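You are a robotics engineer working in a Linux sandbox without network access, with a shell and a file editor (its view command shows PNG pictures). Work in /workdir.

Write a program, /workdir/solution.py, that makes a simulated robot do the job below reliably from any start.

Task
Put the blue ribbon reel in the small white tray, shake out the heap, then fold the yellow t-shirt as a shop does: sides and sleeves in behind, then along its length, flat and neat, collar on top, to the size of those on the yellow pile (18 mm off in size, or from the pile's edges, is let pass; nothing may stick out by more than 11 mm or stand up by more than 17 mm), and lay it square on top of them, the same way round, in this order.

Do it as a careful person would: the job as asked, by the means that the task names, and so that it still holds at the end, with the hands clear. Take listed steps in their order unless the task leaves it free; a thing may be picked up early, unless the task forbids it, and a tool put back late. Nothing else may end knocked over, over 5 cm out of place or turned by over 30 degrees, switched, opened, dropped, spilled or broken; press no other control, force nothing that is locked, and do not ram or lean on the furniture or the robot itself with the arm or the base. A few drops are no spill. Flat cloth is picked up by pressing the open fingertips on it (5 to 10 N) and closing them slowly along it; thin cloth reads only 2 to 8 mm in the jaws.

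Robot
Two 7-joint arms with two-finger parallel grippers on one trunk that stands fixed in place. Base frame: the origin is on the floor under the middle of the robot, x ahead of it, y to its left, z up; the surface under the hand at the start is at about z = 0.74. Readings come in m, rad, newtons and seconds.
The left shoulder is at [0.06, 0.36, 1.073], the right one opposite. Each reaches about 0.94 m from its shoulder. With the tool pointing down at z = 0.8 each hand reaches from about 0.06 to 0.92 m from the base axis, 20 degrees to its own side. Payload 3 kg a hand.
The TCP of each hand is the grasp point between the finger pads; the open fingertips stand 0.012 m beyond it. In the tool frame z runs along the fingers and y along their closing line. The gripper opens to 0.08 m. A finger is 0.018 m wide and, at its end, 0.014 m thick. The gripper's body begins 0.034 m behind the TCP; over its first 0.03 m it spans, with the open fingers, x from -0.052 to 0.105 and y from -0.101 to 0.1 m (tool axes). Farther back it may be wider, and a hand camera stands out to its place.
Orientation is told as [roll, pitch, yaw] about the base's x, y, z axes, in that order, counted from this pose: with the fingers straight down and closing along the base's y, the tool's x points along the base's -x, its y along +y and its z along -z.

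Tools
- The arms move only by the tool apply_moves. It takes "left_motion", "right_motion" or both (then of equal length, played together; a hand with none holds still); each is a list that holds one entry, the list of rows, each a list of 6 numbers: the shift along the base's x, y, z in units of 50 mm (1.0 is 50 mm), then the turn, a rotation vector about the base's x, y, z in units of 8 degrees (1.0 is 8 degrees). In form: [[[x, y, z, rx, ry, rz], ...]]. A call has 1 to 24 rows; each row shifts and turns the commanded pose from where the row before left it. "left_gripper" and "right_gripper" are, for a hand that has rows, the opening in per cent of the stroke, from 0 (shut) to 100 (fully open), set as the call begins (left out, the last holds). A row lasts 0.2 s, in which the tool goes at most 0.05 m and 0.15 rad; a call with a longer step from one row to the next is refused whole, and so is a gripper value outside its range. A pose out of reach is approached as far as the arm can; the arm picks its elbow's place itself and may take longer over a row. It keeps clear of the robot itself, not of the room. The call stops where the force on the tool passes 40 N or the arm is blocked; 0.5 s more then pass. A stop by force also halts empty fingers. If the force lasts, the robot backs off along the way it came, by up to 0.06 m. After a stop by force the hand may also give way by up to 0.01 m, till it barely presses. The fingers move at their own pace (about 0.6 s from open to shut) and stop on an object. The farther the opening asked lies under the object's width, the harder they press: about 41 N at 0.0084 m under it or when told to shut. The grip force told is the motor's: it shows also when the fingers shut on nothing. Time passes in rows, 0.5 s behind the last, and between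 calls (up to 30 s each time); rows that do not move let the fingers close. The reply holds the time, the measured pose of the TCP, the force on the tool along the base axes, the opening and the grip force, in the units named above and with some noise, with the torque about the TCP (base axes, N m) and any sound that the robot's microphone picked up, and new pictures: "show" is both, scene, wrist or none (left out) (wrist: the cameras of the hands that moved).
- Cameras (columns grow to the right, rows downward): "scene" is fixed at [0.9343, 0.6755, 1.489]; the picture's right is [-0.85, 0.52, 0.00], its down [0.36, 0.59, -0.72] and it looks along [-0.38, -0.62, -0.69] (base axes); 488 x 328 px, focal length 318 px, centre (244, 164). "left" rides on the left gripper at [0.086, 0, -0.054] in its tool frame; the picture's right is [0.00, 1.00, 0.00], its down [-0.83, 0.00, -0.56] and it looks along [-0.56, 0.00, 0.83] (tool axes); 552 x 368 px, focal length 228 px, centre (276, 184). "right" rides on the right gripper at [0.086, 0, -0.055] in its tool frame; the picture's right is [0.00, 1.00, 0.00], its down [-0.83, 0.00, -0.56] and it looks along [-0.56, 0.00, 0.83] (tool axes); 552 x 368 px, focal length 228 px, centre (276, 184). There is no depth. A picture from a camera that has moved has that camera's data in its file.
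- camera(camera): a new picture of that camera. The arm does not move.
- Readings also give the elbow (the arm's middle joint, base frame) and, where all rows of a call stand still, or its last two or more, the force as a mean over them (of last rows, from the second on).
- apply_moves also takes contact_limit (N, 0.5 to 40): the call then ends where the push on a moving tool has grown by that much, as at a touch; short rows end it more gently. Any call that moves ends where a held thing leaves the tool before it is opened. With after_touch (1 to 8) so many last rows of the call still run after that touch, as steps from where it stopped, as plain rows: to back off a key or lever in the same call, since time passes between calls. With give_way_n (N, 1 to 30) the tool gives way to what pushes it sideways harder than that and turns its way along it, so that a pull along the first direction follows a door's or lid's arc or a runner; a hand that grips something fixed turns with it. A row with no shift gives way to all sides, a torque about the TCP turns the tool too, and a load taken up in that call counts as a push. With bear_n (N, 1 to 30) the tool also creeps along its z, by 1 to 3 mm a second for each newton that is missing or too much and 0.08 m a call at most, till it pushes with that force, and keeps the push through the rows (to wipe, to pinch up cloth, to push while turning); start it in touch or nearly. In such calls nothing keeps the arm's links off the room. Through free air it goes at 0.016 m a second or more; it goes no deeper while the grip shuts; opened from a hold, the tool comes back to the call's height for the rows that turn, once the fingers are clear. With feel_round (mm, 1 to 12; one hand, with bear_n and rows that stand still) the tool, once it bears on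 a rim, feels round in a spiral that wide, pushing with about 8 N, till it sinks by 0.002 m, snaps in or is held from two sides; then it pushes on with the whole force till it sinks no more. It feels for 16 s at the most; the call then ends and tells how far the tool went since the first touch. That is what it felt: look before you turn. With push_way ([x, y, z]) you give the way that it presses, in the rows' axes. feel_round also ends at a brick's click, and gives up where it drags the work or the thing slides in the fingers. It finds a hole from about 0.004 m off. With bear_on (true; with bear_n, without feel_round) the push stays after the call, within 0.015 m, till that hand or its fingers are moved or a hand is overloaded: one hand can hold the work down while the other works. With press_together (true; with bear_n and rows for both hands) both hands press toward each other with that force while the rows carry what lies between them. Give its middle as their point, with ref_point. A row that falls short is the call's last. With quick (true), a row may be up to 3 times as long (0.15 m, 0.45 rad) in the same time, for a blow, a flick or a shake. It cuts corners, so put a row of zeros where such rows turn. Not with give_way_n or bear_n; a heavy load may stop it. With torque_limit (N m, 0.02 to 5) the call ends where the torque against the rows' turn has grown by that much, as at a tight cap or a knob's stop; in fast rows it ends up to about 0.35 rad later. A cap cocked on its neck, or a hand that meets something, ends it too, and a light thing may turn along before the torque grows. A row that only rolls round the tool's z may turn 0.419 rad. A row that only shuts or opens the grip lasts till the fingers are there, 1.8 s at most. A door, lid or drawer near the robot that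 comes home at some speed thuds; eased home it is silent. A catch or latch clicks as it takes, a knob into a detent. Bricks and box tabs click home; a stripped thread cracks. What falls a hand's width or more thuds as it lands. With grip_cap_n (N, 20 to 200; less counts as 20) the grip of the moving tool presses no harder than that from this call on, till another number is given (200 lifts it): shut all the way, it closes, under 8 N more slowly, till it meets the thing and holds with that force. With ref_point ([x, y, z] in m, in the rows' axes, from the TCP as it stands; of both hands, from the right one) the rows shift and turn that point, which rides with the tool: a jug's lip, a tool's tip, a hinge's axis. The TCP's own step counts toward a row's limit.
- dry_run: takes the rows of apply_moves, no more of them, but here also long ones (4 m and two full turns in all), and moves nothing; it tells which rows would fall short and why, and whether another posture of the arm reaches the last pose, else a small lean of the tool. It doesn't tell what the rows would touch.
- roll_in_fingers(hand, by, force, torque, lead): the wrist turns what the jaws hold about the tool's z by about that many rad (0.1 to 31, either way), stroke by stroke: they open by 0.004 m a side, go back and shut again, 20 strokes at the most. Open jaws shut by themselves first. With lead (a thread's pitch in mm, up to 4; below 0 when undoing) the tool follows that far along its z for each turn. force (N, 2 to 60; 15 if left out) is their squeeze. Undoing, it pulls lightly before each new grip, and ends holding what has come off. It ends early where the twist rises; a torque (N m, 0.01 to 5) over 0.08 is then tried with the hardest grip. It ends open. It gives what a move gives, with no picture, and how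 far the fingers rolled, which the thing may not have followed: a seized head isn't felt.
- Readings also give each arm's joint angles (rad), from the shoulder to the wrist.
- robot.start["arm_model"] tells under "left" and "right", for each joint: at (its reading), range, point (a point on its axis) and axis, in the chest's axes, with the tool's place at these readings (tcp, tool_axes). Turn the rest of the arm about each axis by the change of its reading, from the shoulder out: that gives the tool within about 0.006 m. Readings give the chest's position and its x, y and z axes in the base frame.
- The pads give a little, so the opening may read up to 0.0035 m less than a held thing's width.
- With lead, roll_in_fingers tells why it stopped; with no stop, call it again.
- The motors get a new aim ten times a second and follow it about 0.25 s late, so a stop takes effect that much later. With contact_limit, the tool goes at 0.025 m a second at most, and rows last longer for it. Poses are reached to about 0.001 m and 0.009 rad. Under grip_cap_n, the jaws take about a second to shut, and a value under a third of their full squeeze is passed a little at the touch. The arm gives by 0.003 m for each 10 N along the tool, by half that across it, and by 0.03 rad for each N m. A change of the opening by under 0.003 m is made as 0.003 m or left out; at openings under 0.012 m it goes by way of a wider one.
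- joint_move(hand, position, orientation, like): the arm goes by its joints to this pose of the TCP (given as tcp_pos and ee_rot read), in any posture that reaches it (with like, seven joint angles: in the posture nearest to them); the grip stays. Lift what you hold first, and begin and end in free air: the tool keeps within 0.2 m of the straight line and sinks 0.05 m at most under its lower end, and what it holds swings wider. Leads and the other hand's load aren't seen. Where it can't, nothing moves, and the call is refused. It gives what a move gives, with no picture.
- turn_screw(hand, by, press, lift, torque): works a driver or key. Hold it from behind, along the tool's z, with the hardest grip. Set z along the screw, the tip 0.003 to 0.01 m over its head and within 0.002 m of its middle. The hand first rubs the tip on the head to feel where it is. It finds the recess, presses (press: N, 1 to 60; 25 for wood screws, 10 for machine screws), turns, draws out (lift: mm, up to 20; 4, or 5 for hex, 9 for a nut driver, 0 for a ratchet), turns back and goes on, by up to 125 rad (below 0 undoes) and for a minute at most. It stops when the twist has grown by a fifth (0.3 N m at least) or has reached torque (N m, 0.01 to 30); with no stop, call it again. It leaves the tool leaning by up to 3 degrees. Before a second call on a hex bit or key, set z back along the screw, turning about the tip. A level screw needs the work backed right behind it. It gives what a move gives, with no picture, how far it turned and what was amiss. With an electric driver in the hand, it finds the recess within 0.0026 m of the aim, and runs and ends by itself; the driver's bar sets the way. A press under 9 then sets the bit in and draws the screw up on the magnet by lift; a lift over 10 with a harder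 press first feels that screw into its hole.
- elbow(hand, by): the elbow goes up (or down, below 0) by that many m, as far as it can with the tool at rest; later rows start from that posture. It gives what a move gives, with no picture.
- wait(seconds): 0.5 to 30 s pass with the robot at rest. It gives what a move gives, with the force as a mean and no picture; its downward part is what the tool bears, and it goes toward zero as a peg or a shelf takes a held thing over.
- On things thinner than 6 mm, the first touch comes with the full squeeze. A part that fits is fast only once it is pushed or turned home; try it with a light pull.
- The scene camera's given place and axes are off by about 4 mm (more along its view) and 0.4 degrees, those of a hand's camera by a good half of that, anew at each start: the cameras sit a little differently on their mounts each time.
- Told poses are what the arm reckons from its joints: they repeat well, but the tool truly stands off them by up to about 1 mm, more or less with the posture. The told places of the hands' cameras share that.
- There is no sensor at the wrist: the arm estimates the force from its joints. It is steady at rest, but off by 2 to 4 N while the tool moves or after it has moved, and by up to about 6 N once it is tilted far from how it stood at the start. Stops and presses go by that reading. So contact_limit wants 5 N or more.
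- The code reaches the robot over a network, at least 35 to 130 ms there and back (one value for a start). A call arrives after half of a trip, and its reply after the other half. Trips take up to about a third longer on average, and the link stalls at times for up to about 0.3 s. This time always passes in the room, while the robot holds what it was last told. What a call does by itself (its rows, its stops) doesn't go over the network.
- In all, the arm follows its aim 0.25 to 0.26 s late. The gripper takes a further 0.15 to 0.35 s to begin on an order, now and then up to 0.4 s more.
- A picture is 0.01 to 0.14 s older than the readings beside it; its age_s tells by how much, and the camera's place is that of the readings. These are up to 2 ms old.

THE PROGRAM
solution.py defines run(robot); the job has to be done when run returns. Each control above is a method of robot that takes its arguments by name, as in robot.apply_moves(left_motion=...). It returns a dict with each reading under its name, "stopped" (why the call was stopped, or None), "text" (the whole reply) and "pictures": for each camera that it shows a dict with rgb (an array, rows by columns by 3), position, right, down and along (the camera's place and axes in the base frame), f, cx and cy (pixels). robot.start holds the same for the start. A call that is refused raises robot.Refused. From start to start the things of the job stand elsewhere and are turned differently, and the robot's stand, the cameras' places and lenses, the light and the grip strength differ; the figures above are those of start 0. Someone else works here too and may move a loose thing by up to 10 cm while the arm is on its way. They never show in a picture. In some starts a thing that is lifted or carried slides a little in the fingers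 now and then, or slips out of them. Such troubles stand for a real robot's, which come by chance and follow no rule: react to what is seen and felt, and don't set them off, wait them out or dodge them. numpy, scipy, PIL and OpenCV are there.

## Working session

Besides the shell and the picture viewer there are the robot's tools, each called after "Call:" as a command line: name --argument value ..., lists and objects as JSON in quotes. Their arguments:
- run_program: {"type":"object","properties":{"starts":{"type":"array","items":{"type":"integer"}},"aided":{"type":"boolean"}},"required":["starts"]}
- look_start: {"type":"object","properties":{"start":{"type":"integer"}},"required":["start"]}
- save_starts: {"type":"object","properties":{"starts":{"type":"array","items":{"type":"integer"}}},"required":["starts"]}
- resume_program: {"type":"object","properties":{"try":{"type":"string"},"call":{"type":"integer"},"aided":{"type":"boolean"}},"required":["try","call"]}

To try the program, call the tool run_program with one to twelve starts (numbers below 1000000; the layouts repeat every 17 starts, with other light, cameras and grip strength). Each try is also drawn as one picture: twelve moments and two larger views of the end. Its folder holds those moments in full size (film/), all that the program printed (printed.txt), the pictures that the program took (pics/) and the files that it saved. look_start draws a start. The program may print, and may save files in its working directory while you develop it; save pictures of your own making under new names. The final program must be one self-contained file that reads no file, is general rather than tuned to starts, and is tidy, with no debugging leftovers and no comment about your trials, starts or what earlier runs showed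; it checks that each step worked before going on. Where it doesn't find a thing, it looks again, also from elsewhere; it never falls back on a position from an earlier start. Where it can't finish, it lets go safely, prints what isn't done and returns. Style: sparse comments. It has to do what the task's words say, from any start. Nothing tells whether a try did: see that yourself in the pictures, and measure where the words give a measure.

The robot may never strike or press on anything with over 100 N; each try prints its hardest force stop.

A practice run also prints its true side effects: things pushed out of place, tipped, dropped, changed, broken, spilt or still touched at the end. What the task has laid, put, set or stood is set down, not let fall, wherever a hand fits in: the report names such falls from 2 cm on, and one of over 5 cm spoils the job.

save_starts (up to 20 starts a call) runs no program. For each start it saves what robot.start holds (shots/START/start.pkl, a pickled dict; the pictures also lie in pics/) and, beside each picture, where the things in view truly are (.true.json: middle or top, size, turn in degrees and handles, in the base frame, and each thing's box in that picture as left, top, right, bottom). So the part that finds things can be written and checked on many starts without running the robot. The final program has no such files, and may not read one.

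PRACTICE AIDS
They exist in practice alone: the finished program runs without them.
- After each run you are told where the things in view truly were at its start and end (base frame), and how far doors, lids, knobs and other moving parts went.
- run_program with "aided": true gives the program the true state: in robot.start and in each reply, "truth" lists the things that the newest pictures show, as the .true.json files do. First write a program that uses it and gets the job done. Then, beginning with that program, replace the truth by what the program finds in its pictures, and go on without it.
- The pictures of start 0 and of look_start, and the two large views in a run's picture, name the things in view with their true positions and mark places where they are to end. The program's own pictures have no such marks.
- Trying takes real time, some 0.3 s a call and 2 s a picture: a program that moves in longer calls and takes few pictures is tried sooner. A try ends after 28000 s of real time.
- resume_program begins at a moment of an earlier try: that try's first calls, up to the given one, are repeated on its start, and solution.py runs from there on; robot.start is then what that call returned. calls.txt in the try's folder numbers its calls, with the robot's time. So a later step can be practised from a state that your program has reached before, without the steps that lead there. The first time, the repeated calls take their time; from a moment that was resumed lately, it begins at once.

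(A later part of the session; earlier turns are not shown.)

```bash
cd /workdir && cat src/e_shirt.py src/f_run.py
```

```text
# Pairs of marks to hang the shirt by (the second on the same or the other side), how far it then hangs down,
# and how much less neatly it lies afterwards.
HOLDS = (("shoulder", "hem", 1, 0.37, 0.0), ("shoulder", "corner", 1, 0.39, 0.1), ("cuff", "corner", 1, 0.44, 0.6),
         ("corner", "corner", -1, 0.46, 0.0), ("cuff", "cuff", -1, 0.38, 0.7))
LINE_DROP = 0.37
REACH_OUT = 0.087


def bar(middle, width, angle=0.0, lean=0.0, towards=0.0):
    """Both hands side by side, their cameras outwards."""
    return {hand: (middle + at(heading(angle + 90), 0) * SIDE[hand] * width / 2,
                   turned(angle - 90 * SIDE[hand], lean, towards)) for hand in HANDS}


def apart(station, by):
    return {hand: (point + [0, by * SIDE[hand], 0], rotation) for hand, (point, rotation) in station.items()}


class Shirt:
    def __init__(self, bench, mat):
        self.bench, self.arms, self.mat = bench, bench.arms, mat
        self.side, self.zone = mat.side, mat.zone
        self.guesses = 0
        self.kept = 0
        self.turned_up = False
        self.misses = []

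    def lift_by_tip(self, mask):
        """Pick the shirt up by a tip with one hand and shake it; returns that hand."""
        arms, bench = self.arms, self.bench
        line, normals = along(outlines(mask)[0], 0.003)
        merit = sharpness(mask, line) - 20 * bench.crowding(line) - 1.5 * bench.hidden(line, normals)
        for spot in self.misses:
            merit -= 0.5 * (length(line - spot) < 0.05)
        tips = np.column_stack([line, np.full(len(line), TABLE)])
        scores = {hand: merit - 6 * np.maximum(strain(hand, tips, turned()) - 1, 0) + 0.15 * SIDE[hand] * self.side
                  for hand in HANDS}
        hand = max(HANDS, key=lambda hand: scores[hand].max())
        spot = inside_tip(mask, line[np.argmax(scores[hand])])
        self.misses.append(spot)
        bench.park(other(hand))
        arms.pinch({hand: level(hand, at(spot, TABLE + TIP), bearing(from_shoulder(hand, spot)))}, 70)
        top = np.array([bench.near + 0.2, min(spot[1], bench.left - 0.15), 1.38])
        arms.carry(*[{hand: (point, turned(-20 * SIDE[hand]))} for point in (at(spot, 0.9), at(top, 1.15), top)])
        arms.shake([hand], 3)
        self.misses.clear()
        return hand

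    def set_down(self, hand, spot):
        self.arms.carry({hand: (at(spot, 1.36), turned(-20 * SIDE[hand]))})
        self.arms.move({hand: (at(spot, TABLE + 0.07), turned(-20 * SIDE[hand]))})
        self.arms.grip([hand], 70)

    def trail(self, hand):
        """Lay the shirt, hanging from one hand, out in a line."""
        near, side = self.bench.near, SIDE[hand]
        first = np.array([max(near + 0.04, 0.32), self.zone - 0.24 * side, 1.33])
        last = np.array([min(near + 0.44, 0.74), self.zone + 0.22 * side, TABLE + 0.035])
        self.arms.carry({hand: (first, turned(-38 * side))})
        self.arms.carry({hand: (last, None)}, step=0.035)
        self.arms.grip([hand], 70)

    def pair_poses(self, left, right):
        """Poses that pinch across the line between two spots, and how awkward they are."""
        angle = wrap(bearing(left - right) - 90)
        poses = {hand: level(hand, at(spot, TABLE + TIP), angle - 90 * SIDE[hand])
                 for hand, spot in zip(HANDS, (left, right))}
        cost = sum(40 * max(strain(hand, *pose) - 1, 0) + 40 * self.bench.crowding(pose[0][:2])
                   for hand, pose in poses.items())
        return poses, cost + abs(angle) / 500 + 0.3 * max(abs(angle) - 108, 0) + 50 * max(0.25 - length(left - right), 0)

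    def take(self, poses, opening=45):
        self.arms.move(lifted(poses, 0.96), grip=opening)
        self.arms.pinch(poses, opening)

    def span(self):
        left, right = self.arms.position("left"), self.arms.position("right")
        return (left + right) / 2, length(left - right), wrap(bearing(left - right) - 90)

    def hang(self, top, most, angle=0.0):
        """Lift the shirt by both hands, draw it taut and shake it out; returns the hands' spacing."""
        middle, width, first = self.span()
        self.arms.carry(*[bar(at(middle + (top - middle) * part, TABLE + (top[2] - TABLE) * up), width,
                              first + (angle - first) * part) for part, up in ((0, 0.25), (0.3, 0.55), (0.65, 0.8), (1, 1))])
        if most > width + 0.015:
            count = int(np.ceil((most - width) / 0.02))
            hand = hand_on(-np.sign(top[1]))
            row = np.r_[heading(angle + 90) * SIDE[hand] * (most - width) / count, 0, 0, 0, 0]
            taut = self.arms.play({hand: [row] * count}, contact_limit=7)
            width = self.span()[1] - (0.015 if taut else 0)
            self.arms.carry(bar(top, width, angle))
        self.arms.shake(HANDS)
        return width

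    def lay(self, first, end, width, drop, angle=0.0, lean=0):
        """Draw the hanging shirt down onto the table, on the way from the first point to the end."""
        top, way = TABLE + drop + 0.025, unit(end - first)
        self.arms.carry(*[bar(at(first, top), width, angle)] * 5, step=0.04)
        self.arms.carry(bar(at(first + (end - first) * 0.6, top - 0.67 * (top - 0.785)), width, angle),
                        bar(at(end - 0.04 * way, TABLE + 0.045), width, angle, lean / 2, bearing(-way)),
                        bar(at(end, TABLE + 0.03), width, angle, lean, bearing(-way)), step=0.035)

    def stroke_off(self, way):
        """Let go of a fold, stroking it outwards."""
        arms = self.arms
        arms.grip(HANDS, 30)
        upright = {hand: (arms.position(hand) + at(way * 0.02, 0.11), turned(-90 * SIDE[hand])) for hand in HANDS}
        arms.move(arms.shifted(at(way * 0.04, 0)), arms.shifted(at(way * 0.045, 0.035)), upright, step=0.03)

    def spread(self, poses, most, drop):
        """One round of shaking out: take two points, let the shirt hang and lay it out afresh."""
        arms, near = self.arms, self.bench.near
        self.take(poses, 50)
        far = max(near + 0.04, 0.34) + drop
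        width = self.hang(np.array([max(far - drop + 0.03, 0.4), self.zone, TABLE + drop + 0.07]), most)
        aside = abs(self.zone) + 0.36 - width / 2
        far = min(far, 0.83, 0.06 + np.sqrt(0.86 ** 2 - aside ** 2))
        self.lay(np.array([max(0.27, far - drop - 0.04), self.zone]), np.array([far, self.zone]), width, drop)
        arms.grip(HANDS, 55)
        arms.move(arms.shifted([0.015, 0, 0.05]), arms.shifted([0.015, 0, 0.11]))

    def spread_by_tips(self, mask):
        """Take what look like two corners: the ends of a line of cloth, or a held corner and the trailing one."""
        line = outlines(mask)[0][::3]
        apart = length(line[:, None] - line)
        if apart.max() < 0.42 or self.guesses >= 3:
            self.guesses = self.kept = 0
            return self.trail(self.lift_by_tip(mask))
        if self.kept:
            old, new = farthest(line, [0.8, self.kept]), farthest(line, [-1, 0.35 * self.kept])
        else:
            old, new = sorted(line[list(np.unravel_index(apart.argmax(), apart.shape))], key=lambda tip: -tip[0])
        old, new = inside_tip(mask, old), inside_tip(mask, new)
        choices = {1: self.pair_poses(new, old), -1: self.pair_poses(old, new)}
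        kept = min(choices, key=lambda side: choices[side][1])
        self.guesses += 1
        if choices[kept][1] > 3:
            self.guesses = 3
            return self.spread_by_tips(mask)
        self.spread(choices[kept][0], 0.62, 0.44)
        self.kept = kept

    def best_hold(self, grasps, face_up):
        """The hold that best leads on to a shirt lying face up with its collar to the chosen side."""
        choices = []
        for first, second, same, drop, untidy in HOLDS:
            for side in (1, -1):
                pair = grasps[first, side], grasps[second, side * same]
                for left, right in (pair, pair[::-1]):
                    across = unit(left.own - right.own)
                    turns_over = (left.own + right.own) @ [across[1], -across[0]] < 0
                    collar = across[0] * self.side
                    rounds = 2.6 if collar < -0.7 else 1.3 if collar < 0.7 else float(face_up == turns_over)
                    poses, awkward = self.pair_poses(left.spot, right.spot)
                    doubt = left.doubt + right.doubt
                    choices.append((rounds + untidy + awkward + 3 * doubt, doubt + awkward / 4,
                                    (poses, length(left.own - right.own), drop)))
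        return min(choices, key=lambda choice: choice[0])[1:]

    def fold_near_side(self, poses, most):
        """Lift the shirt by the line of the fold, so that the side hangs behind it, and lay it on that side."""
        angle = -self.mat.SLANT * self.side
        way = heading(angle)
        end = self.mat.folding_place - FOLD * way - [0, 0.01 * self.side]
        self.take(poses)
        width = self.hang(at(end + 0.16 * way, TABLE + LINE_DROP + 0.06), most, angle)
        self.lay(end + min(LINE_DROP + 0.04, 0.86 - end[0]) * way, end, width, LINE_DROP, angle, 22)
        self.stroke_off(-way)

    def look_closely(self):
        x, y = self.mat.folding_place
        return self.bench.look_at_shirt(y, 0.17, x + 0.03)

    def fold_far_side(self):
        """Tuck the far side under in the same way; returns the strip."""
        near = self.side
        mask, flower = self.look_closely()
        lie = fit_shirt(mask, folded(near))
        if not shows_print(flower, lie):
            raise Trouble("the shirt does not lie face up")
        edge, stray = edge_line(mask, lie, near)
        ends = np.array([MARKS["shoulder"][0][0], MARKS["hem"][0][0]])
        offsets = near * np.polyval(edge, ends)
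        if lie.overlap < 0.89 or stray > 0.01 or np.abs(offsets - FOLD - 0.005).max() > 0.018:
            raise Trouble("the first side is not folded neatly")
        spots = [inside_edge(mask, placed(lie, [end, near * (offset - STRIP_WIDTH)]), np.sign(end) * heading(lie.yaw))
                 for end, offset in zip(ends, offsets)]
        self.take(self.pair_poses(*sorted(spots, key=lambda spot: -spot[1]))[0])
        middle, width, angle = self.span()
        inward = -heading(angle)
        path = ((0.01, 0.05, 0), (0.08, 0.135, 0), (0.15, 0.175, 0), (0.19, 0.175, 0), (0.19, 0.175, 0),
                (0.17, 0.15, 0), (0.10, 0.09, 6), (0.04, 0.045, 15), (0.005, 0.031, 22))
        self.arms.carry(*[bar(at(middle[:2] + inward * way, TABLE + up), width + 0.004, angle, lean, angle + 180)
                          for way, up, lean in path], step=0.028)
        self.stroke_off(-inward)
        strip, stray = find_strip(self.look_closely()[0], lie.yaw)
        if stray > 0.011 or abs(strip.size[1] - STRIP_WIDTH - 0.006) > 0.013 or strip.size[0] < SHIRT_LENGTH - 0.025:
            raise Trouble("the sides are not folded neatly")
        return strip

    def work_on(self, mask, flower):
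        """Take the next step with the shirt as it lies; returns the strip once both sides are folded."""
        turned_up, self.turned_up = self.turned_up, False
        if area(mask) < 0.085:
            return self.spread_by_tips(mask)
        lie = fit_shirt(mask)
        grasps = {(mark, side): find_grasp(mask, lie, mark, side) for mark in MARKS for side in (1, -1)}
        face_up = shows_print(flower, lie) or turned_up
        line = grasps["shoulder", self.side], grasps["hem", self.side]
        poses, awkward = self.pair_poses(*[grasp.spot for grasp in line[::self.side]])
        if max(grasp.doubt for grasp in line) < 0.3 and awkward < 1 and lie.overlap > 0.68:
            self.guesses = self.kept = 0
            width = length(line[0].own - line[1].own)
            if face_up:
                self.fold_near_side(poses, width)
                return self.fold_far_side()
            self.spread(poses, width, LINE_DROP)
            self.turned_up = True
            return None
        doubt, hold = self.best_hold(grasps, face_up)
        if doubt > 1.1 and lie.overlap < 0.75:
            return self.spread_by_tips(mask)
        self.guesses = self.kept = 0
        return self.spread(*hold)

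    def let_go(self):
        """Lay down whatever a hand still holds, and open both."""
        arms = self.arms
        holders = [hand for hand in HANDS if arms.holding([hand]) and arms.position(hand)[2] > TABLE + 0.15]
        try:
            if len(holders) == 1:
                self.bench.park(other(holders[0]))
                arms.rise(holders, 1.3)
                self.trail(holders[0])
            elif holders:
                arms.move({hand: (at(arms.position(hand), TABLE + 0.1), None) for hand in HANDS})
        except Trouble as trouble:
            print("Letting go where the hands are:", trouble)
        self.kept = 0
        arms.grip(HANDS, 70)

    def make_room(self, mask):
        """Clear the table for spreading the shirt."""
        for _ in range(8):
            route = self.mat.route_past(mask)
            if route:
                return self.mat.bring_aside(route)
            try:
                self.set_down(self.lift_by_tip(mask), self.mat.free_spot()[0])
            except Trouble as trouble:
                print("Trying the heap again:", trouble)
                self.arms.grip(HANDS, 70)
            mask, _ = self.bench.look_at_shirt(0, 0.25)
        raise Trouble("the heap could not be moved")

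    def shake_out_and_fold_sides(self):
        for _ in range(16):
            mask, flower = self.bench.look_at_shirt(self.zone)
            try:
                strip = self.work_on(mask, flower)
                if strip:
                    return strip
            except Trouble as trouble:
                print("Shaking the shirt out again:", trouble)
                self.let_go()
        raise Trouble("the shirt would not lie flat")

    def across(self, middle, yaw, sideways, before=None, raised=0.0):
        """Both hands on a line across the strip, one behind the other."""
        far, near, outward = hand_on(-self.side), hand_on(self.side), yaw - 90 * self.side
        offset = REACH_OUT * heading(outward)
        tips = {far: middle + at(offset, raised), near: middle - at(offset, 0)}
        return tandem(tips, {far: outward + 180, near: outward}, {far: sideways[0], near: sideways[1]}, before)

    def take_middle(self, strip):
        """Pinch both edges of the strip, the far one first, which then leans out of the way; returns the poses."""
        arms, far, near = self.arms, hand_on(-self.side), hand_on(self.side)
        outward = strip.yaw - 90 * self.side
        first = {far: level(far, at(strip.centre + REACH_OUT * heading(outward), TABLE + TIP), outward + 180, 10)}
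        station = self.across(at(strip.centre, TABLE), strip.yaw, (24, 0), raised=0.022)
        second = {near: station[near]}
        for hand in (near, far):
            arms.reset(hand)
        arms.move(apart(lifted(first | second, 1.0), 0.16), grip=55)
        arms.right_elbows()
        arms.pinch(first, 55, clear=0.016)
        arms.carry({far: station[far]}, step=0.02)
        arms.move(apart(lifted(second, 0.9), 0.13), lifted(second, 0.87))
        arms.pinch(second, 55, clear=0.016)
        return station

    def length_fold(self, strip, pile, first):
        """From the strip's middle low over the hem half, which rolls under, until the fold lies on the pile's."""
        end = placed(pile, [0.018 - PILE_SIZE[0] / 2, 0])
        run, turn = length(end - strip.centre), wrap(pile.yaw - strip.yaw)
        stations = [first]
        for way, height, sideways in ((0, 0.038, 24), (0, 0.075, 24), (0.05, 0.085, 24), (0.18, 0.085, 20),
                                      (0.32, 0.095, 16), (run - 0.13, 0.095, 16), (run - 0.06, 0.09, 16), (run, 0.08, 16)):
            part = np.clip((way - 0.05) / 0.2, 0, 1)
            point = (1 - part) * placed(strip, [-way, 0]) + part * (end + heading(pile.yaw) * (run - way))
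            stations.append(self.across(at(point, TABLE + height), strip.yaw + turn * part, [sideways] * 2, stations[-1]))
        return stations[1:]

    def pat(self, hand, pile):
        """Press the fold and the rolled sides flat."""
        spots = ((-0.072, 0), (-0.072, 1), (0.05, 1), (0.05, -1), (-0.072, -1))
        stations = []
        for forward, side in spots:
            point, rotation = level(hand, at(placed(pile, [forward, 0.083 * side]), PILE_TOP + 0.011 + TIP),
                                    pile.yaw + 90 * self.side)
            stations += [{hand: (point + up * UP, rotation)} for up in (0.04, 0.04, 0, 0, 0, 0.04)]
        self.arms.move(*stations, grip=55)

    def fold_onto_pile(self, strip):
        """Fold the strip along its length, the hem half under, and draw it onto the pile."""
        arms = self.arms
        self.mat.bring_to(strip)
        pile = self.bench.pile
        arms.carry(*self.length_fold(strip, pile, self.take_middle(strip)), step=0.028)
        arms.grip(HANDS, 40)
        onward = -0.02 * heading(pile.yaw)
        clear = arms.shifted(at(onward, 0.09))
        arms.move(arms.shifted(at(onward, 0.005)), clear, step=0.03)
        arms.move(apart(clear, 0.14))
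        self.bench.park(hand_on(self.side))
        self.pat(hand_on(-self.side), pile)


def run(robot):
    arms = Arms(robot)
    bench = Bench(arms)
    Reel(bench).move_to_tray()
    heap, _ = bench.look_at_shirt(0.1, 0.25)
    mat = min(Mat(bench, 1), Mat(bench, -1), key=lambda mat: mat.bother(heap))
    shirt = Shirt(bench, mat)
    shirt.make_room(heap)
    strip = shirt.shake_out_and_fold_sides()
    shirt.fold_onto_pile(strip)
    bench.look_at_pile()
    mat.bring_home()
```

```bash
cd /workdir && cat dev/build.sh dev/hook.py dev/trace.py dev/x36.py dev/ed.py dev/pk.py; ls dev runs
```

```text
#!/bin/sh
cd /workdir; cat src/*.py dev/hook.py dev/trace.py "$@" > solution.py; python3 -m py_compile solution.py && rm -rf __pycache__


import builtins, os, time
_log = open('log.txt', 'a')
_T0 = time.time()
def print(*a, **k): builtins.print(*a, **k, file=_log, flush=True)
def startno(): return int(os.getcwd().split('start')[-1].split('_')[0])
_n = [0]; LIMIT = [2500]
class Spy:
    def __init__(s, r): s.r = r; s.Refused = r.Refused; s.start = r.start; s.truth = None
    def __getattr__(s, name):
        def call(**k):
            if time.time() - _T0 > LIMIT[0] and name == 'camera': raise RuntimeError('dev time limit')
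            r = getattr(s.r, name)(**k); _n[0] += 1
            if r.get('truth') and name == 'camera': s.truth = r['truth']
            if name == 'apply_moves':
                extra = [l for l in r['text'].split('\n') if ': [' not in l and 'finger_' not in l and not l.startswith('time') and not l.startswith('stops so far') and l.strip()]
                print('  #%d t=%.1f' % (_n[0], r['time']), ' '.join('%s=%s' % (a[:7], b) for a, b in k.items() if 'motion' not in a), *['%s %s %s F%s g%.4f' % (h[0], np.round(r[h+'_tcp_pos'], 3).tolist(), np.round(np.degrees(r[h+'_ee_rot'])).astype(int).tolist(), r[h+'_ft_force'], r[h+'_finger_gap']) for h in HANDS if h+'_motion' in k], r['stopped'] or '', ' / '.join(extra)[:260])
            elif name != 'camera': print('  #%d t=%.1f %s %s' % (_n[0], r.get('time', 0), name, k if name != 'dry_run' else ''), *([r['text'][-150:].replace('\n', ' / ')] if name in ('joint_move',) else []))
            return r
        return call
def truth(arms, tag='', names=('yellow t-shirt',)):
    for t in arms.robot.truth or []:
        if t['name'] in names and 'centre' in t:
            print('TRUE', tag, t['name'], {k: t[k] for k in ('own_corners', 'neck', 'lies_open', 'top_z', 'centre', 'yaw', 'corners') if k in t}, 'real %.0f' % (time.time() - _T0))
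def dump(tag, pictures, marks=(), lines=(), z=TABLE + 0.004):
    maps = [Map(p, z) for p in pictures]
    w = sum(m.seen[..., None] * 1.0 for m in maps)
    im = np.ascontiguousarray((sum(m.rgb * m.seen[..., None] for m in maps) / np.maximum(w, 1)).astype('u1'))
    for l in lines: cv2.polylines(im, [np.round(cells(l)).astype('i4')], True, (0, 0, 255), 1)
    for p in marks: cv2.circle(im, tuple(np.round(cells(p[:2])).astype(int).tolist()), 4, (255, 0, 0), -1)
    im = im[50:420, 280:900][::-1, ::-1].copy()
    cv2.putText(im, 's%d %s' % (startno(), tag), (4, 360), 0, 0.55, (255, 255, 255), 1)
    cv2.imwrite('v%03d_%s.png' % (_n[0], tag.split()[0]), im[..., ::-1])


import pickle, traceback, functools
_objs = {}
def _short(v):
    if isinstance(v, Box): return 'Box(%s,%.1f,%s)' % (np.round(v.centre, 3).tolist(), v.yaw, np.round(v.size, 3).tolist())
    if isinstance(v, Lie): return 'Lie(%s,%.1f,m%.2f,ov%.3f)' % (np.round(v.centre, 3).tolist(), v.yaw, v.match, v.overlap)
    if isinstance(v, np.ndarray): return 'mask(%.3f)' % area(v) if v.shape == SHAPE else str(np.round(v, 3).tolist()) if v.size < 7 else 'arr'
    if isinstance(v, (float, np.floating)): return '%.3f' % v
    if isinstance(v, Rotation): return 'R'
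    if isinstance(v, dict): return 'pic' if 'rgb' in v else '{' + ','.join('%s:%s' % (str(k)[:7], _short(x)) for k, x in list(v.items())[:2]) + '}'
    if isinstance(v, (list, tuple)): return '(' + ','.join(map(_short, v[:3])) + ')'
    return str(v)[:30]
def _wrap(owner, name, result=False):
    f = owner[name] if isinstance(owner, dict) else getattr(owner, name)
    @functools.wraps(f)
    def g(*a, **k):
        args = a if isinstance(owner, dict) else a[1:]
        if not isinstance(owner, dict): _objs[owner.__name__] = a[0]
        if not result: print('>', name, *map(_short, args), 'real %.0f' % (time.time() - _T0))
        r = f(*a, **k)
        if result: print('=', name, _short(r))
        return r
    if isinstance(owner, dict): owner[name] = g
    else: setattr(owner, name, g)
for _c, _names in ((Bench, 'survey look_at_pile'), (Reel, 'pick put'), (Mat, 'bring slide'), (Shirt, 'make_room lift_by_tip set_down trail spread spread_by_tips fold_near_side fold_far_side let_go fold_onto_pile work_on')):
    for _m in _names.split(): _wrap(_c, _m)
for _m in 'fit_shirt find_strip edge_line'.split(): _wrap(globals(), _m, True)
_wrap(Shirt, 'best_hold', True); _wrap(Reel, 'seen_in', True)
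_views = Bench.views
def _views2(self, *a, **k):
    r = _views(self, *a, **k)
    dump('view #%d' % _n[0], r)
    truth(self.arms, names=('yellow t-shirt', 'grey pile mat'))
    _objs['Bench'] = self
    pickle.dump({c: {k: tuple(v) if isinstance(v, Box) else v for k, v in vars(o).items() if k not in ('arms', 'bench', 'mat', 'robot', 'state') or isinstance(v, Box)} for c, o in _objs.items() if c != 'Arms'}, open('state%03d.pkl' % _n[0], 'wb'))
    return r
Bench.views = _views2
_note = Bench.note_pile
def _note2(self, p):
    r = _note(self, p); print('= pile', r, _short(self.mat), _short(self.pile), 'near/left', self.near, self.left); return r
Bench.note_pile = _note2
def restore(robot, folder, call):
    _n[0] += call
    S = pickle.load(open(sorted(f for f in __import__('glob').glob('/workdir/runs/%s/state*.pkl' % folder) if int(f[-7:-4]) <= call)[-1], 'rb'))
    arms = Arms(Spy(robot)); bench = Bench(arms)
    def fill(o, d): vars(o).update({k: Box(*v) if isinstance(v, tuple) and len(v) == 3 else v for k, v in d.items()})
    fill(bench, S['Bench'])
    if 'Mat' in S:
        keep = bench.mat; bench.mat = Box(*S['Mat']['home']); mat = Mat(bench, S['Mat']['side']); bench.mat = keep
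    else: mat = Mat(bench, 1)
    shirt = Shirt(bench, mat); fill(shirt, {k: v for k, v in S.get('Shirt', {}).items() if k not in ('side', 'zone')})
    _objs.update(Bench=bench, Mat=mat, Shirt=shirt)
    return arms, bench, mat, shirt
_run = run
def run(robot):
    try: _run(Spy(robot))
    except Exception: print(traceback.format_exc())

def tell(arms, frame, tag):
    arms.picture('scene')
    for t in arms.robot.truth or []:
        if t['name'] == 'yellow t-shirt':
            L = lambda ps: ' '.join('(%4d %4d %3d)' % (*np.round(local(frame, p[:2]) * 1000), round((p[2] - TABLE) * 1000)) for p in ps)
            print('T', tag, 'own', L(t['own_corners']), 'neck', L([t['neck']]), 'corners', L(sorted(t['corners'], key=lambda p: tuple(np.sign(local(frame, p[:2]) - local(frame, t['centre'][:2]))))), 'top', t['top_z'], 'real %.0f' % (time.time() - _T0))
def stations_of(shirt, strip, pile, first, path):
    end = placed(pile, [0.018 - PILE_SIZE[0] / 2, 0])
    run, turn = length(end - strip.centre), wrap(pile.yaw - strip.yaw)
    stations = [first]
    for way, height, sideways in path(run):
        part = np.clip((way - 0.05) / 0.2, 0, 1)
        point = (1 - part) * placed(strip, [-way, 0]) + part * (end + heading(pile.yaw) * (run - way))
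        stations.append(shirt.across(at(point, TABLE + height), strip.yaw + turn * part, [sideways] * 2, stations[-1])[0])
    return stations[1:]
def finish(arms, bench, pile):
    arms.grip(HANDS, 40)
    onward = -0.02 * heading(pile.yaw)
    clear = arms.shifted(at(onward, 0.09))
    arms.move(arms.shifted(at(onward, 0.005)), clear, step=0.03)
    arms.move(apart(clear, 0.14))
    bench.views(-0.25, 0.16, 0.53); tell(arms, pile, 'end')
STRIP = Box(np.array([0.53, 0.14]), 82.9, np.array([0.492, 0.205]))
def trial(robot, path, call=197, logs=99):
    arms, bench, mat, shirt = restore(robot, '035_start1', call)
    pile = bench.pile = Box(np.array([0.476, -0.285]), 83.8, PILE_SIZE)
    first = {h: (arms.position(h), arms.rotation(h)) for h in HANDS}
    sts = stations_of(shirt, STRIP, pile, first, path)
    for i in range(0, len(sts), 2):
        arms.carry(*sts[i:i + 2], step=0.028); tell(arms, STRIP, i + 1)
    finish(arms, bench, pile)
def sub(p,old,new,count=1):
    s=open(p).read(); assert s.count(old)>=1,(p,old); open(p,'w').write(s.replace(old,new,count))
def cut(p,a,b,new):
    s=open(p).read(); i=s.index(a); j=len(s) if b is None else s.index(b,i); open(p,'w').write(s[:i]+new+s[j:])
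A,B,C,D,S,F=['/workdir/src/'+n+'.py' for n in 'a_motion b_vision c_cloth d_bench e_shirt f_run'.split()]
exec(open('/workdir/dev/off.py').read())
import stereo as ST
def packet(ps,mat,tag=''):
    a=np.arange(0.17,-0.17,-0.001); U,V=np.meshgrid(a,a,indexing='ij'); P=placed(mat,np.dstack([U,V])); X,Y=P[...,0],P[...,1]
    gs=[]
    for p in ps:
        g=np.log(p['rgb'].astype('f4')+4); g=cv2.GaussianBlur(g,(0,0),0.6)-cv2.GaussianBlur(g,(0,0),3); gs.append(g[...,0]+g[...,1])
    zs=np.arange(0.735,0.85,0.001); vol=[]
    for z in zs:
        w=[cv2.remap(g,*ST.warp(p,X,Y,z),cv2.INTER_LINEAR) for g,p in zip(gs,ps)]; s=0;n=0
        B=lambda x: cv2.GaussianBlur(x,(0,0),5); v=[B(x*x) for x in w]
        for i in range(len(w)):
            for j in range(i): s=s+B(w[i]*w[j])/np.sqrt(v[i]*v[j]+1e-9); n+=1
        vol.append(s/n)
    vol=np.array(vol); H=cv2.medianBlur(zs[vol.argmax(0)].astype('f4'),5); q=vol.max(0)
    ims=[cv2.remap(p['rgb'],*ST.warp(p,X,Y,0.805),cv2.INTER_LINEAR)[...,::-1].copy() for p in ps[:2]]
    col=cv2.applyColorMap(np.clip((H-0.789)/0.045*255,0,255).astype('u1'),cv2.COLORMAP_JET); col[q<0.3]=0
    inner=(np.abs(U)<0.11)&(np.abs(V)<0.095)&(q>0.35)
    txt=tag+' h %s'%np.round(np.percentile((H[inner]-0.789)*1000,[10,50,75,90,99])).astype(int); print(txt)
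    for im in ims+[col]:
        for m,c in ((0,(255,0,0)),(18,(0,0,255))): cv2.rectangle(im,(170-107-m,170-122-m),(170+107+m,170+122+m),c,1)
    im=np.hstack(ims+[col]).copy(); cv2.putText(im,txt,(4,14),0,0.45,(255,255,255),1)
    return im
if __name__=='__main__':
    rows=[]
    for spec in sys.argv[1:]:
        run,k=spec.split(':'); ps=pairs(run)[int(k)][1]
        b=Bench(None); b.note_pile(ps); print(b.mat,b.pile)
        rows.append(packet(ps,b.mat,spec))
    cv2.imwrite('/tmp/a.png',cv2.resize(np.vstack(rows),None,fx=1.5,fy=1.5))
dev:
build.sh
cal.py
e12.py
e14.py
e16.py
e17.py
e18.py
e19.py
e20.py
e21.py
e22.py
e23.py
e24.py
e25.py
e26.py
e27.py
e29.py
e32.py
e34.py
e36.py
e37.py
e38.py
e39.py
ed.py
hook.py
kin.py
lib0.py
mont.py
off.py
old
pk.py
plans.py
plans2.py
show.sh
stereo.py
t_survey.py
tan2.py
tmap.py
tmap2.py
tmap3.py
top.py
trace.py
util.py
x1.py
x2.py
x3.py
x36.py

runs:
002_start0
003_start0
004_start0
004_start2
004_start4
004_start6
005_start0
005_start13
005_start2
005_start5
005_start6
005_start8
006_start13
007_start13
008_start13
009_start13
010_start13
011_start0
011_start1
011_start10
011_start11
011_start12
011_start14
011_start15
011_start16
011_start2
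011_start3
011_start8
011_start9
012_start0
012_start9
013_start0
013_start10
013_start3
013_start9
014_start9
015_start10
015_start16
015_start3
015_start9
016_start9
017_start9
018_start9
019_start9
020_start9
021_start9
022_start9
023_start9
024_start9
025_start9
026_start9
027_start9
028_start9
029_start0
030_start0
030_start12
031_start0
031_start12
032_start0
033_start12
033_start5
034_start5
035_start1
035_start12
036_start1
037_start1
038_start1
039_start1
```

```bash
cd /workdir && cat dev/off.py dev/e38.py dev/e39.py; ls runs/039_start1 runs/039_start1/film runs/038_start1; tail -30 runs/038_start1/log.txt | cut -c1-330; python3 dev/pk.py 038_start1:-1 039_start1:-1
```

```text
import sys,json,pickle,time,glob,os,re; sys.path.insert(0,'/workdir/dev')
from util import loadpic
from mont import mont
exec(''.join(open(f).read() for f in sorted(glob.glob('/workdir/src/*.py'))))
def pairs(run):
    fs=sorted(glob.glob(f'/workdir/runs/{run}/pics/*.png')); out=[]
    for a,b in zip(fs,fs[1:]):
        if a.endswith('left.png') and b.endswith('right.png') and '/000_' not in a:
            A,B=loadpic(a),loadpic(b)
            if A['position'][2]>1.2 and B['position'][2]>1.2: out.append((os.path.basename(a)[:3],[A,B]))
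    return out
def fake(pictures):
    job=Job.__new__(Job); f=[x for x in map(find_pile,pictures) if x]
    job.mat,job.pile=min(f,key=lambda found: np.abs(found[0].size - MAT_SIZE).sum()) if f else (None,Box(np.array([0.5,0.9]),0,np.array([.2,.2])))
    return job
def draw(tag,pictures,marks=(),lines=(),z=TABLE+0.004,crop=(30,440,400,800)):
    maps=[Map(p,z) for p in pictures]; w=sum(m.seen[...,None]*1.0 for m in maps)
    im=np.ascontiguousarray((sum(m.rgb*m.seen[...,None] for m in maps)/np.maximum(w,1)).astype('u1'))
    for l,c in zip(lines,[(0,0,255),(255,0,0),(0,150,0),(0,0,0)]): cv2.polylines(im,[np.round(cells(l)).astype('i4')],True,c,1)
    for p in marks: cv2.circle(im,tuple(np.round(cells(p[:2])).astype(int).tolist()),4,(255,0,0),-1)
    im=im[crop[0]:crop[1],crop[2]:crop[3]][::-1,::-1].copy(); cv2.putText(im,tag,(4,14),0,0.45,(255,255,255),1)
    return im[...,::-1].copy()
def run(robot):
    arms, bench, mat, shirt = restore(robot, '035_start1', 215)
    pile = bench.pile = Box(np.array([0.476, -0.285]), 83.8, PILE_SIZE)
    bench.park('left')
    def pat(u, v, force, opening=25, yaw=pile.yaw - 90):
        p = placed(pile, [u, v]); r = turned(yaw)
        arms.move({'right': (at(p, 0.88), r)}, {'right': (at(p, 0.822), r)}, grip=opening)
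        for _ in range(3):
            arms.grip(['right'], None, bear_n=force)
            if arms.state['right_ft_force'][2] > force - 2: break
        arms.move({'right': (at(p, 0.87), r)})
        tell(arms, pile, 'pat')
    pat(-0.085, 0.08, 15); pat(-0.09, -0.085, 15)
    bench.views(-0.25, 0.16, 0.53); tell(arms, pile, 'end')
def run(robot):
    arms, bench, mat, shirt = restore(robot, '035_start1', 184)
    pile = bench.pile = Box(np.array([0.476, -0.285]), 83.8, PILE_SIZE)
    mat.bring_to = lambda strip: None
    arms.reset = lambda hand: None
    stations = []
    for u, v in ((0, -1), (1, -1), (1, 1), (0, 1)):
        poses = {'left': level('left', at(placed(STRIP, [0.07 + 0.12 * u, 0.087 * v]), TABLE + 0.006 + TIP), STRIP.yaw - 90),
                 'right': level('right', at(placed(STRIP, [-0.19 + 0.12 * u, 0.087 * v]), TABLE + 0.006 + TIP), STRIP.yaw - 90)}
        if not stations: arms.move(lifted(poses, 0.9), grip=55)
        stations += [{h: (p + up * UP, r) for h, (p, r) in poses.items()} for up in (0.04, 0.04, 0, 0, 0, 0.04)]
    arms.move(*stations)
    arms.rise(HANDS, 0.9); tell(arms, STRIP, 'patted')
    _lf = shirt.length_fold
    def lf(*a): tell(arms, STRIP, 'pinched'); return _lf(*a)
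    shirt.length_fold = lf
    _pat = shirt.pat
    def pat(*a): tell(arms, pile, 'laid'); _pat(*a)
    shirt.pat = pat
    shirt.fold_onto_pile(STRIP)
    bench.views(-0.25, 0.16, 0.53); tell(arms, pile, 'end')
runs/038_start1:
calls.txt
film
film.png
log.txt
pics
printed.txt
solution.py
state229.pkl
v229_view.png

runs/039_start1:
calls.txt
film
film.png
log.txt
pics
printed.txt
solution.py
state216.pkl
v216_view.png

runs/039_start1/film:
00_406s.png
01_406s.png
02_422s.png
03_422s.png
04_444s.png
05_444s.png
06_450s.png
07_450s.png
08_466s.png
09_466s.png
10_483s.png
11_483s.png
  #216 t=460.0 wait {'seconds': 0.5}
  #217 t=463.4  l [0.44, 0.5, 1.081] [0, 0, 0] F[-1.0, -0.8, 2.0] g0.0796  
  #218 t=466.0 right_g=25.0 r [0.387, -0.36, 0.823] [0, 0, -6] F[0.8, 0.1, -0.7] g0.0205  
  #219 t=467.4 bear_n=15 r [0.388, -0.36, 0.809] [0, 0, -6] F[-3.9, -1.2, 16.9] g0.0203  
  #220 t=468.3  r [0.386, -0.361, 0.865] [0, 0, -6] F[1.2, 1.2, -1.0] g0.0205  
T pat own (  90   52  55) ( 104  -66  60) (  26   49  65) (  40  -20  55) neck ( 109    7  54) corners (-117 -101  68) (-122  105  66) ( 105 -108  50) (  91  118  58) top 0.822 real 175
  #222 t=470.4 right_g=25.0 r [0.551, -0.384, 0.822] [0, 0, -6] F[1.7, -0.7, -1.2] g0.0205  
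  #223 t=471.7 bear_n=15 r [0.552, -0.384, 0.809] [0, 0, -6] F[-0.5, 0.0, 13.6] g0.0205  
  #224 t=472.9  r [0.549, -0.382, 0.864] [0, 0, -6] F[1.6, 0.7, -0.9] g0.0205  
T pat own (  90   52  55) ( 103  -66  61) (  26   49  65) (  40  -20  55) neck ( 109    6  54) corners (-119 -103  60) (-123  105  65) ( 105 -108  50) (  90  118  59) top 0.822 real 198
  #226 t=474.2 right_g=100.0 r [0.55, -0.383, 0.88] [0, 0, -6] F[0.8, 0.4, -0.6] g0.0796  
  #227 t=477.6 left_gr=100.0 right_g=100.0 l [0.529, -0.09, 1.221] [-1, 9, 0] F[-1.2, 0.5, 0.9] g0.0796 r [0.53, -0.409, 1.221] [0, 10, 0] F[1.1, 0.6, -0.6] g0.0796  
TRUE  yellow t-shirt {'own_corners': [[0.434, -0.19, 0.795], [0.553, -0.19, 0.801], [0.43, -0.254, 0.805], [0.5, -0.247, 0.795]], 'neck': [0.482, -0.176, 0.794], 'lies_open': 0.3, 'top_z': 0.822, 'centre': [0.47, -0.295, 0.799], 'corners': [[0.358, -0.396, 0.805], [0.566, -0.414, 0.8], [0.595, -0.192, 0.79], [0.368, -0.183, 0.79
T end own (  90   52  55) ( 103  -66  61) (  26   49  65) (  40  -20  55) neck ( 109    6  54) corners (-119 -103  60) (-123  105  65) ( 105 -108  50) (  90  118  59) top 0.822 real 203
Box(centre=array([ 0.47709526, -0.28238138]), yaw=83.7634247446772, size=array([0.3 , 0.25])) Box(centre=array([ 0.47375255, -0.28276772]), yaw=83.7634247446772, size=array([0.25729743, 0.24255596]))
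038_start1:-1 h [15 22 25 27 52]
Box(centre=array([ 0.47661373, -0.28261576]), yaw=83.86051303345761, size=array([0.3 , 0.25])) Box(centre=array([ 0.47300984, -0.28366244]), yaw=83.86051303345761, size=array([0.25329546, 0.24191897]))
039_start1:-1 h [15 21 24 28 57]
```

View /tmp/a.png

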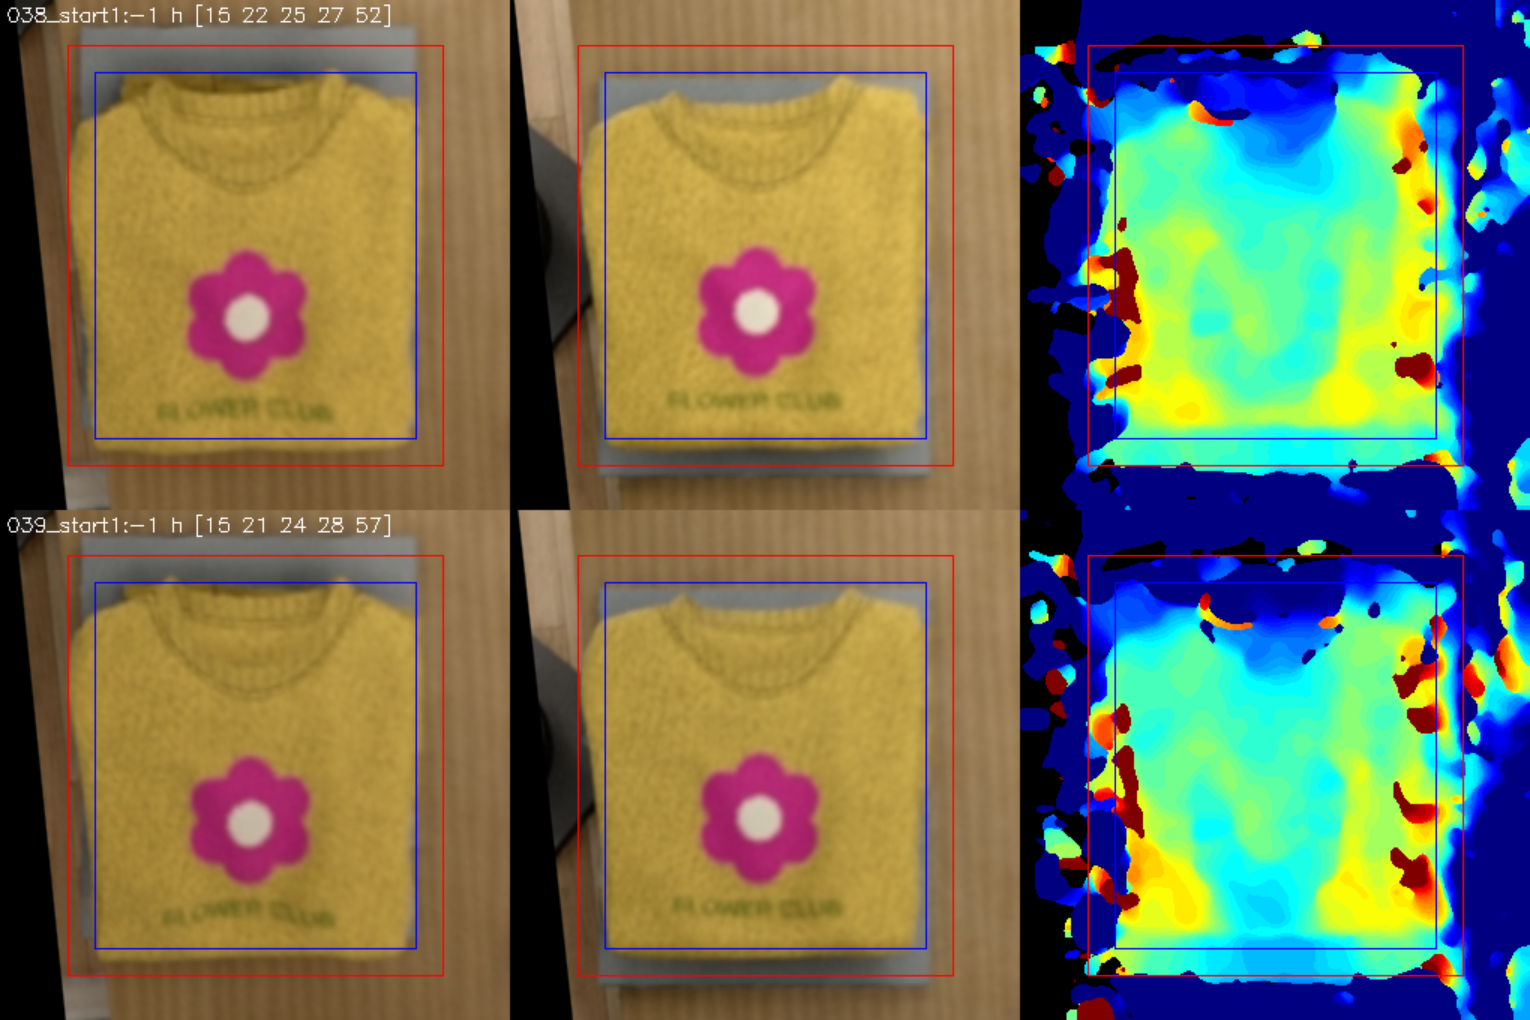

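```bash
cd /workdir && grep -l -i "reel" runs/*/log.txt | head -30; grep -h -i "again\|slip" runs/*/log.txt runs/*/printed.txt | cut -c1-200 | sort | uniq -c | sort -rn | head -30; cat runs/035_start1/printed.txt | cut -c1-400 | head -40; grep '^T' runs/039_start1/log.txt | cut -c1-260
```

```text
runs/011_start0/log.txt
runs/012_start0/log.txt
runs/012_start9/log.txt
runs/021_start9/log.txt
runs/033_start12/log.txt
     16 Shaking the shirt out again: the left hand did not arrive
      4 Trying the heap again: a pinch came up empty
      1 Trying the reel again: the reel was lost from sight
      1 Trying the mat again: a move was stopped: stopped in row 8 (left hand): the force on the tool passed its limit at 40 N (the readings are from after the stop); the commanded pose is now the measured on
      1 Trying the mat again: a move was stopped: stopped in row 5 (right hand): the force on the tool passed its limit at 48 N (the readings are from after the stop); the commanded pose is now the measured o
      1 Trying the mat again: a move was stopped: stopped in row 5 (left hand): the force on the tool passed its limit at 40 N (the readings are from after the stop); the commanded pose is now the measured on
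      1 Trying the mat again: a move was stopped: stopped in row 4 (right hand): the force on the tool passed its limit at 49 N (the readings are from after the stop); the commanded pose is now the measured o
      1 Trying the mat again: a move was stopped: stopped in row 4 (right hand): the force on the tool passed its limit at 47 N (the readings are from after the stop); the commanded pose is now the measured o
      1 Trying the mat again: a move was stopped: stopped in row 4 (right hand): the force on the tool passed its limit at 44 N (the readings are from after the stop); the commanded pose is now the measured o
      1 Trying the mat again: a move was stopped: stopped in row 3 (right hand): the force on the tool passed its limit at 40 N (the readings are from after the stop); the commanded pose is now the measured o
      1 Trying the mat again: a move was stopped: stopped in row 10 (left hand): the force on the tool passed its limit at 40 N (the readings are from after the stop); the commanded pose is now the measured o
      1 TROUBLE the shirt slipped out of a hand
      1 Shaking the shirt out again: the shirt does not lie face up
      1 Shaking the shirt out again: the first side is not folded neatly
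      1 Shaking the shirt out again: a pinch came up empty
T patted own (-232   48  11) (-233  -59   2) ( 150   42   6) ( 149  -37   1) neck ( 235   -1   2) corners (-232 -108  12) (-237  101   3) ( 225 -102  14) ( 222  102  10) top 0.762 real 27
T pinched own (-221   52  11) (-220  -68   2) ( 136   40   5) ( 143  -35   1) neck ( 217   -9   2) corners (-218 -111   2) (-226  106   4) ( 204 -109  19) ( 198  108   1) top 0.777 real 108
T laid own (  89   49  55) ( 102  -66  59) (  32   47  61) (  48  -22  55) neck ( 113    0  51) corners (-116 -101  67) (-118  105  62) ( 107 -105  53) (  99  114  60) top 0.822 real 179
TRUE  yellow t-shirt {'own_corners': [[0.437, -0.191, 0.795], [0.553, -0.191, 0.799], [0.432, -0.248, 0.801], [0.503, -0.24, 0.795]], 'neck': [0.488, -0.173, 0.791], 'lies_open': 0.3, 'top_z': 0.82, 'centre': [0.471, -0.292, 0.799], 'corners': [[0.36, -0.393, 
```

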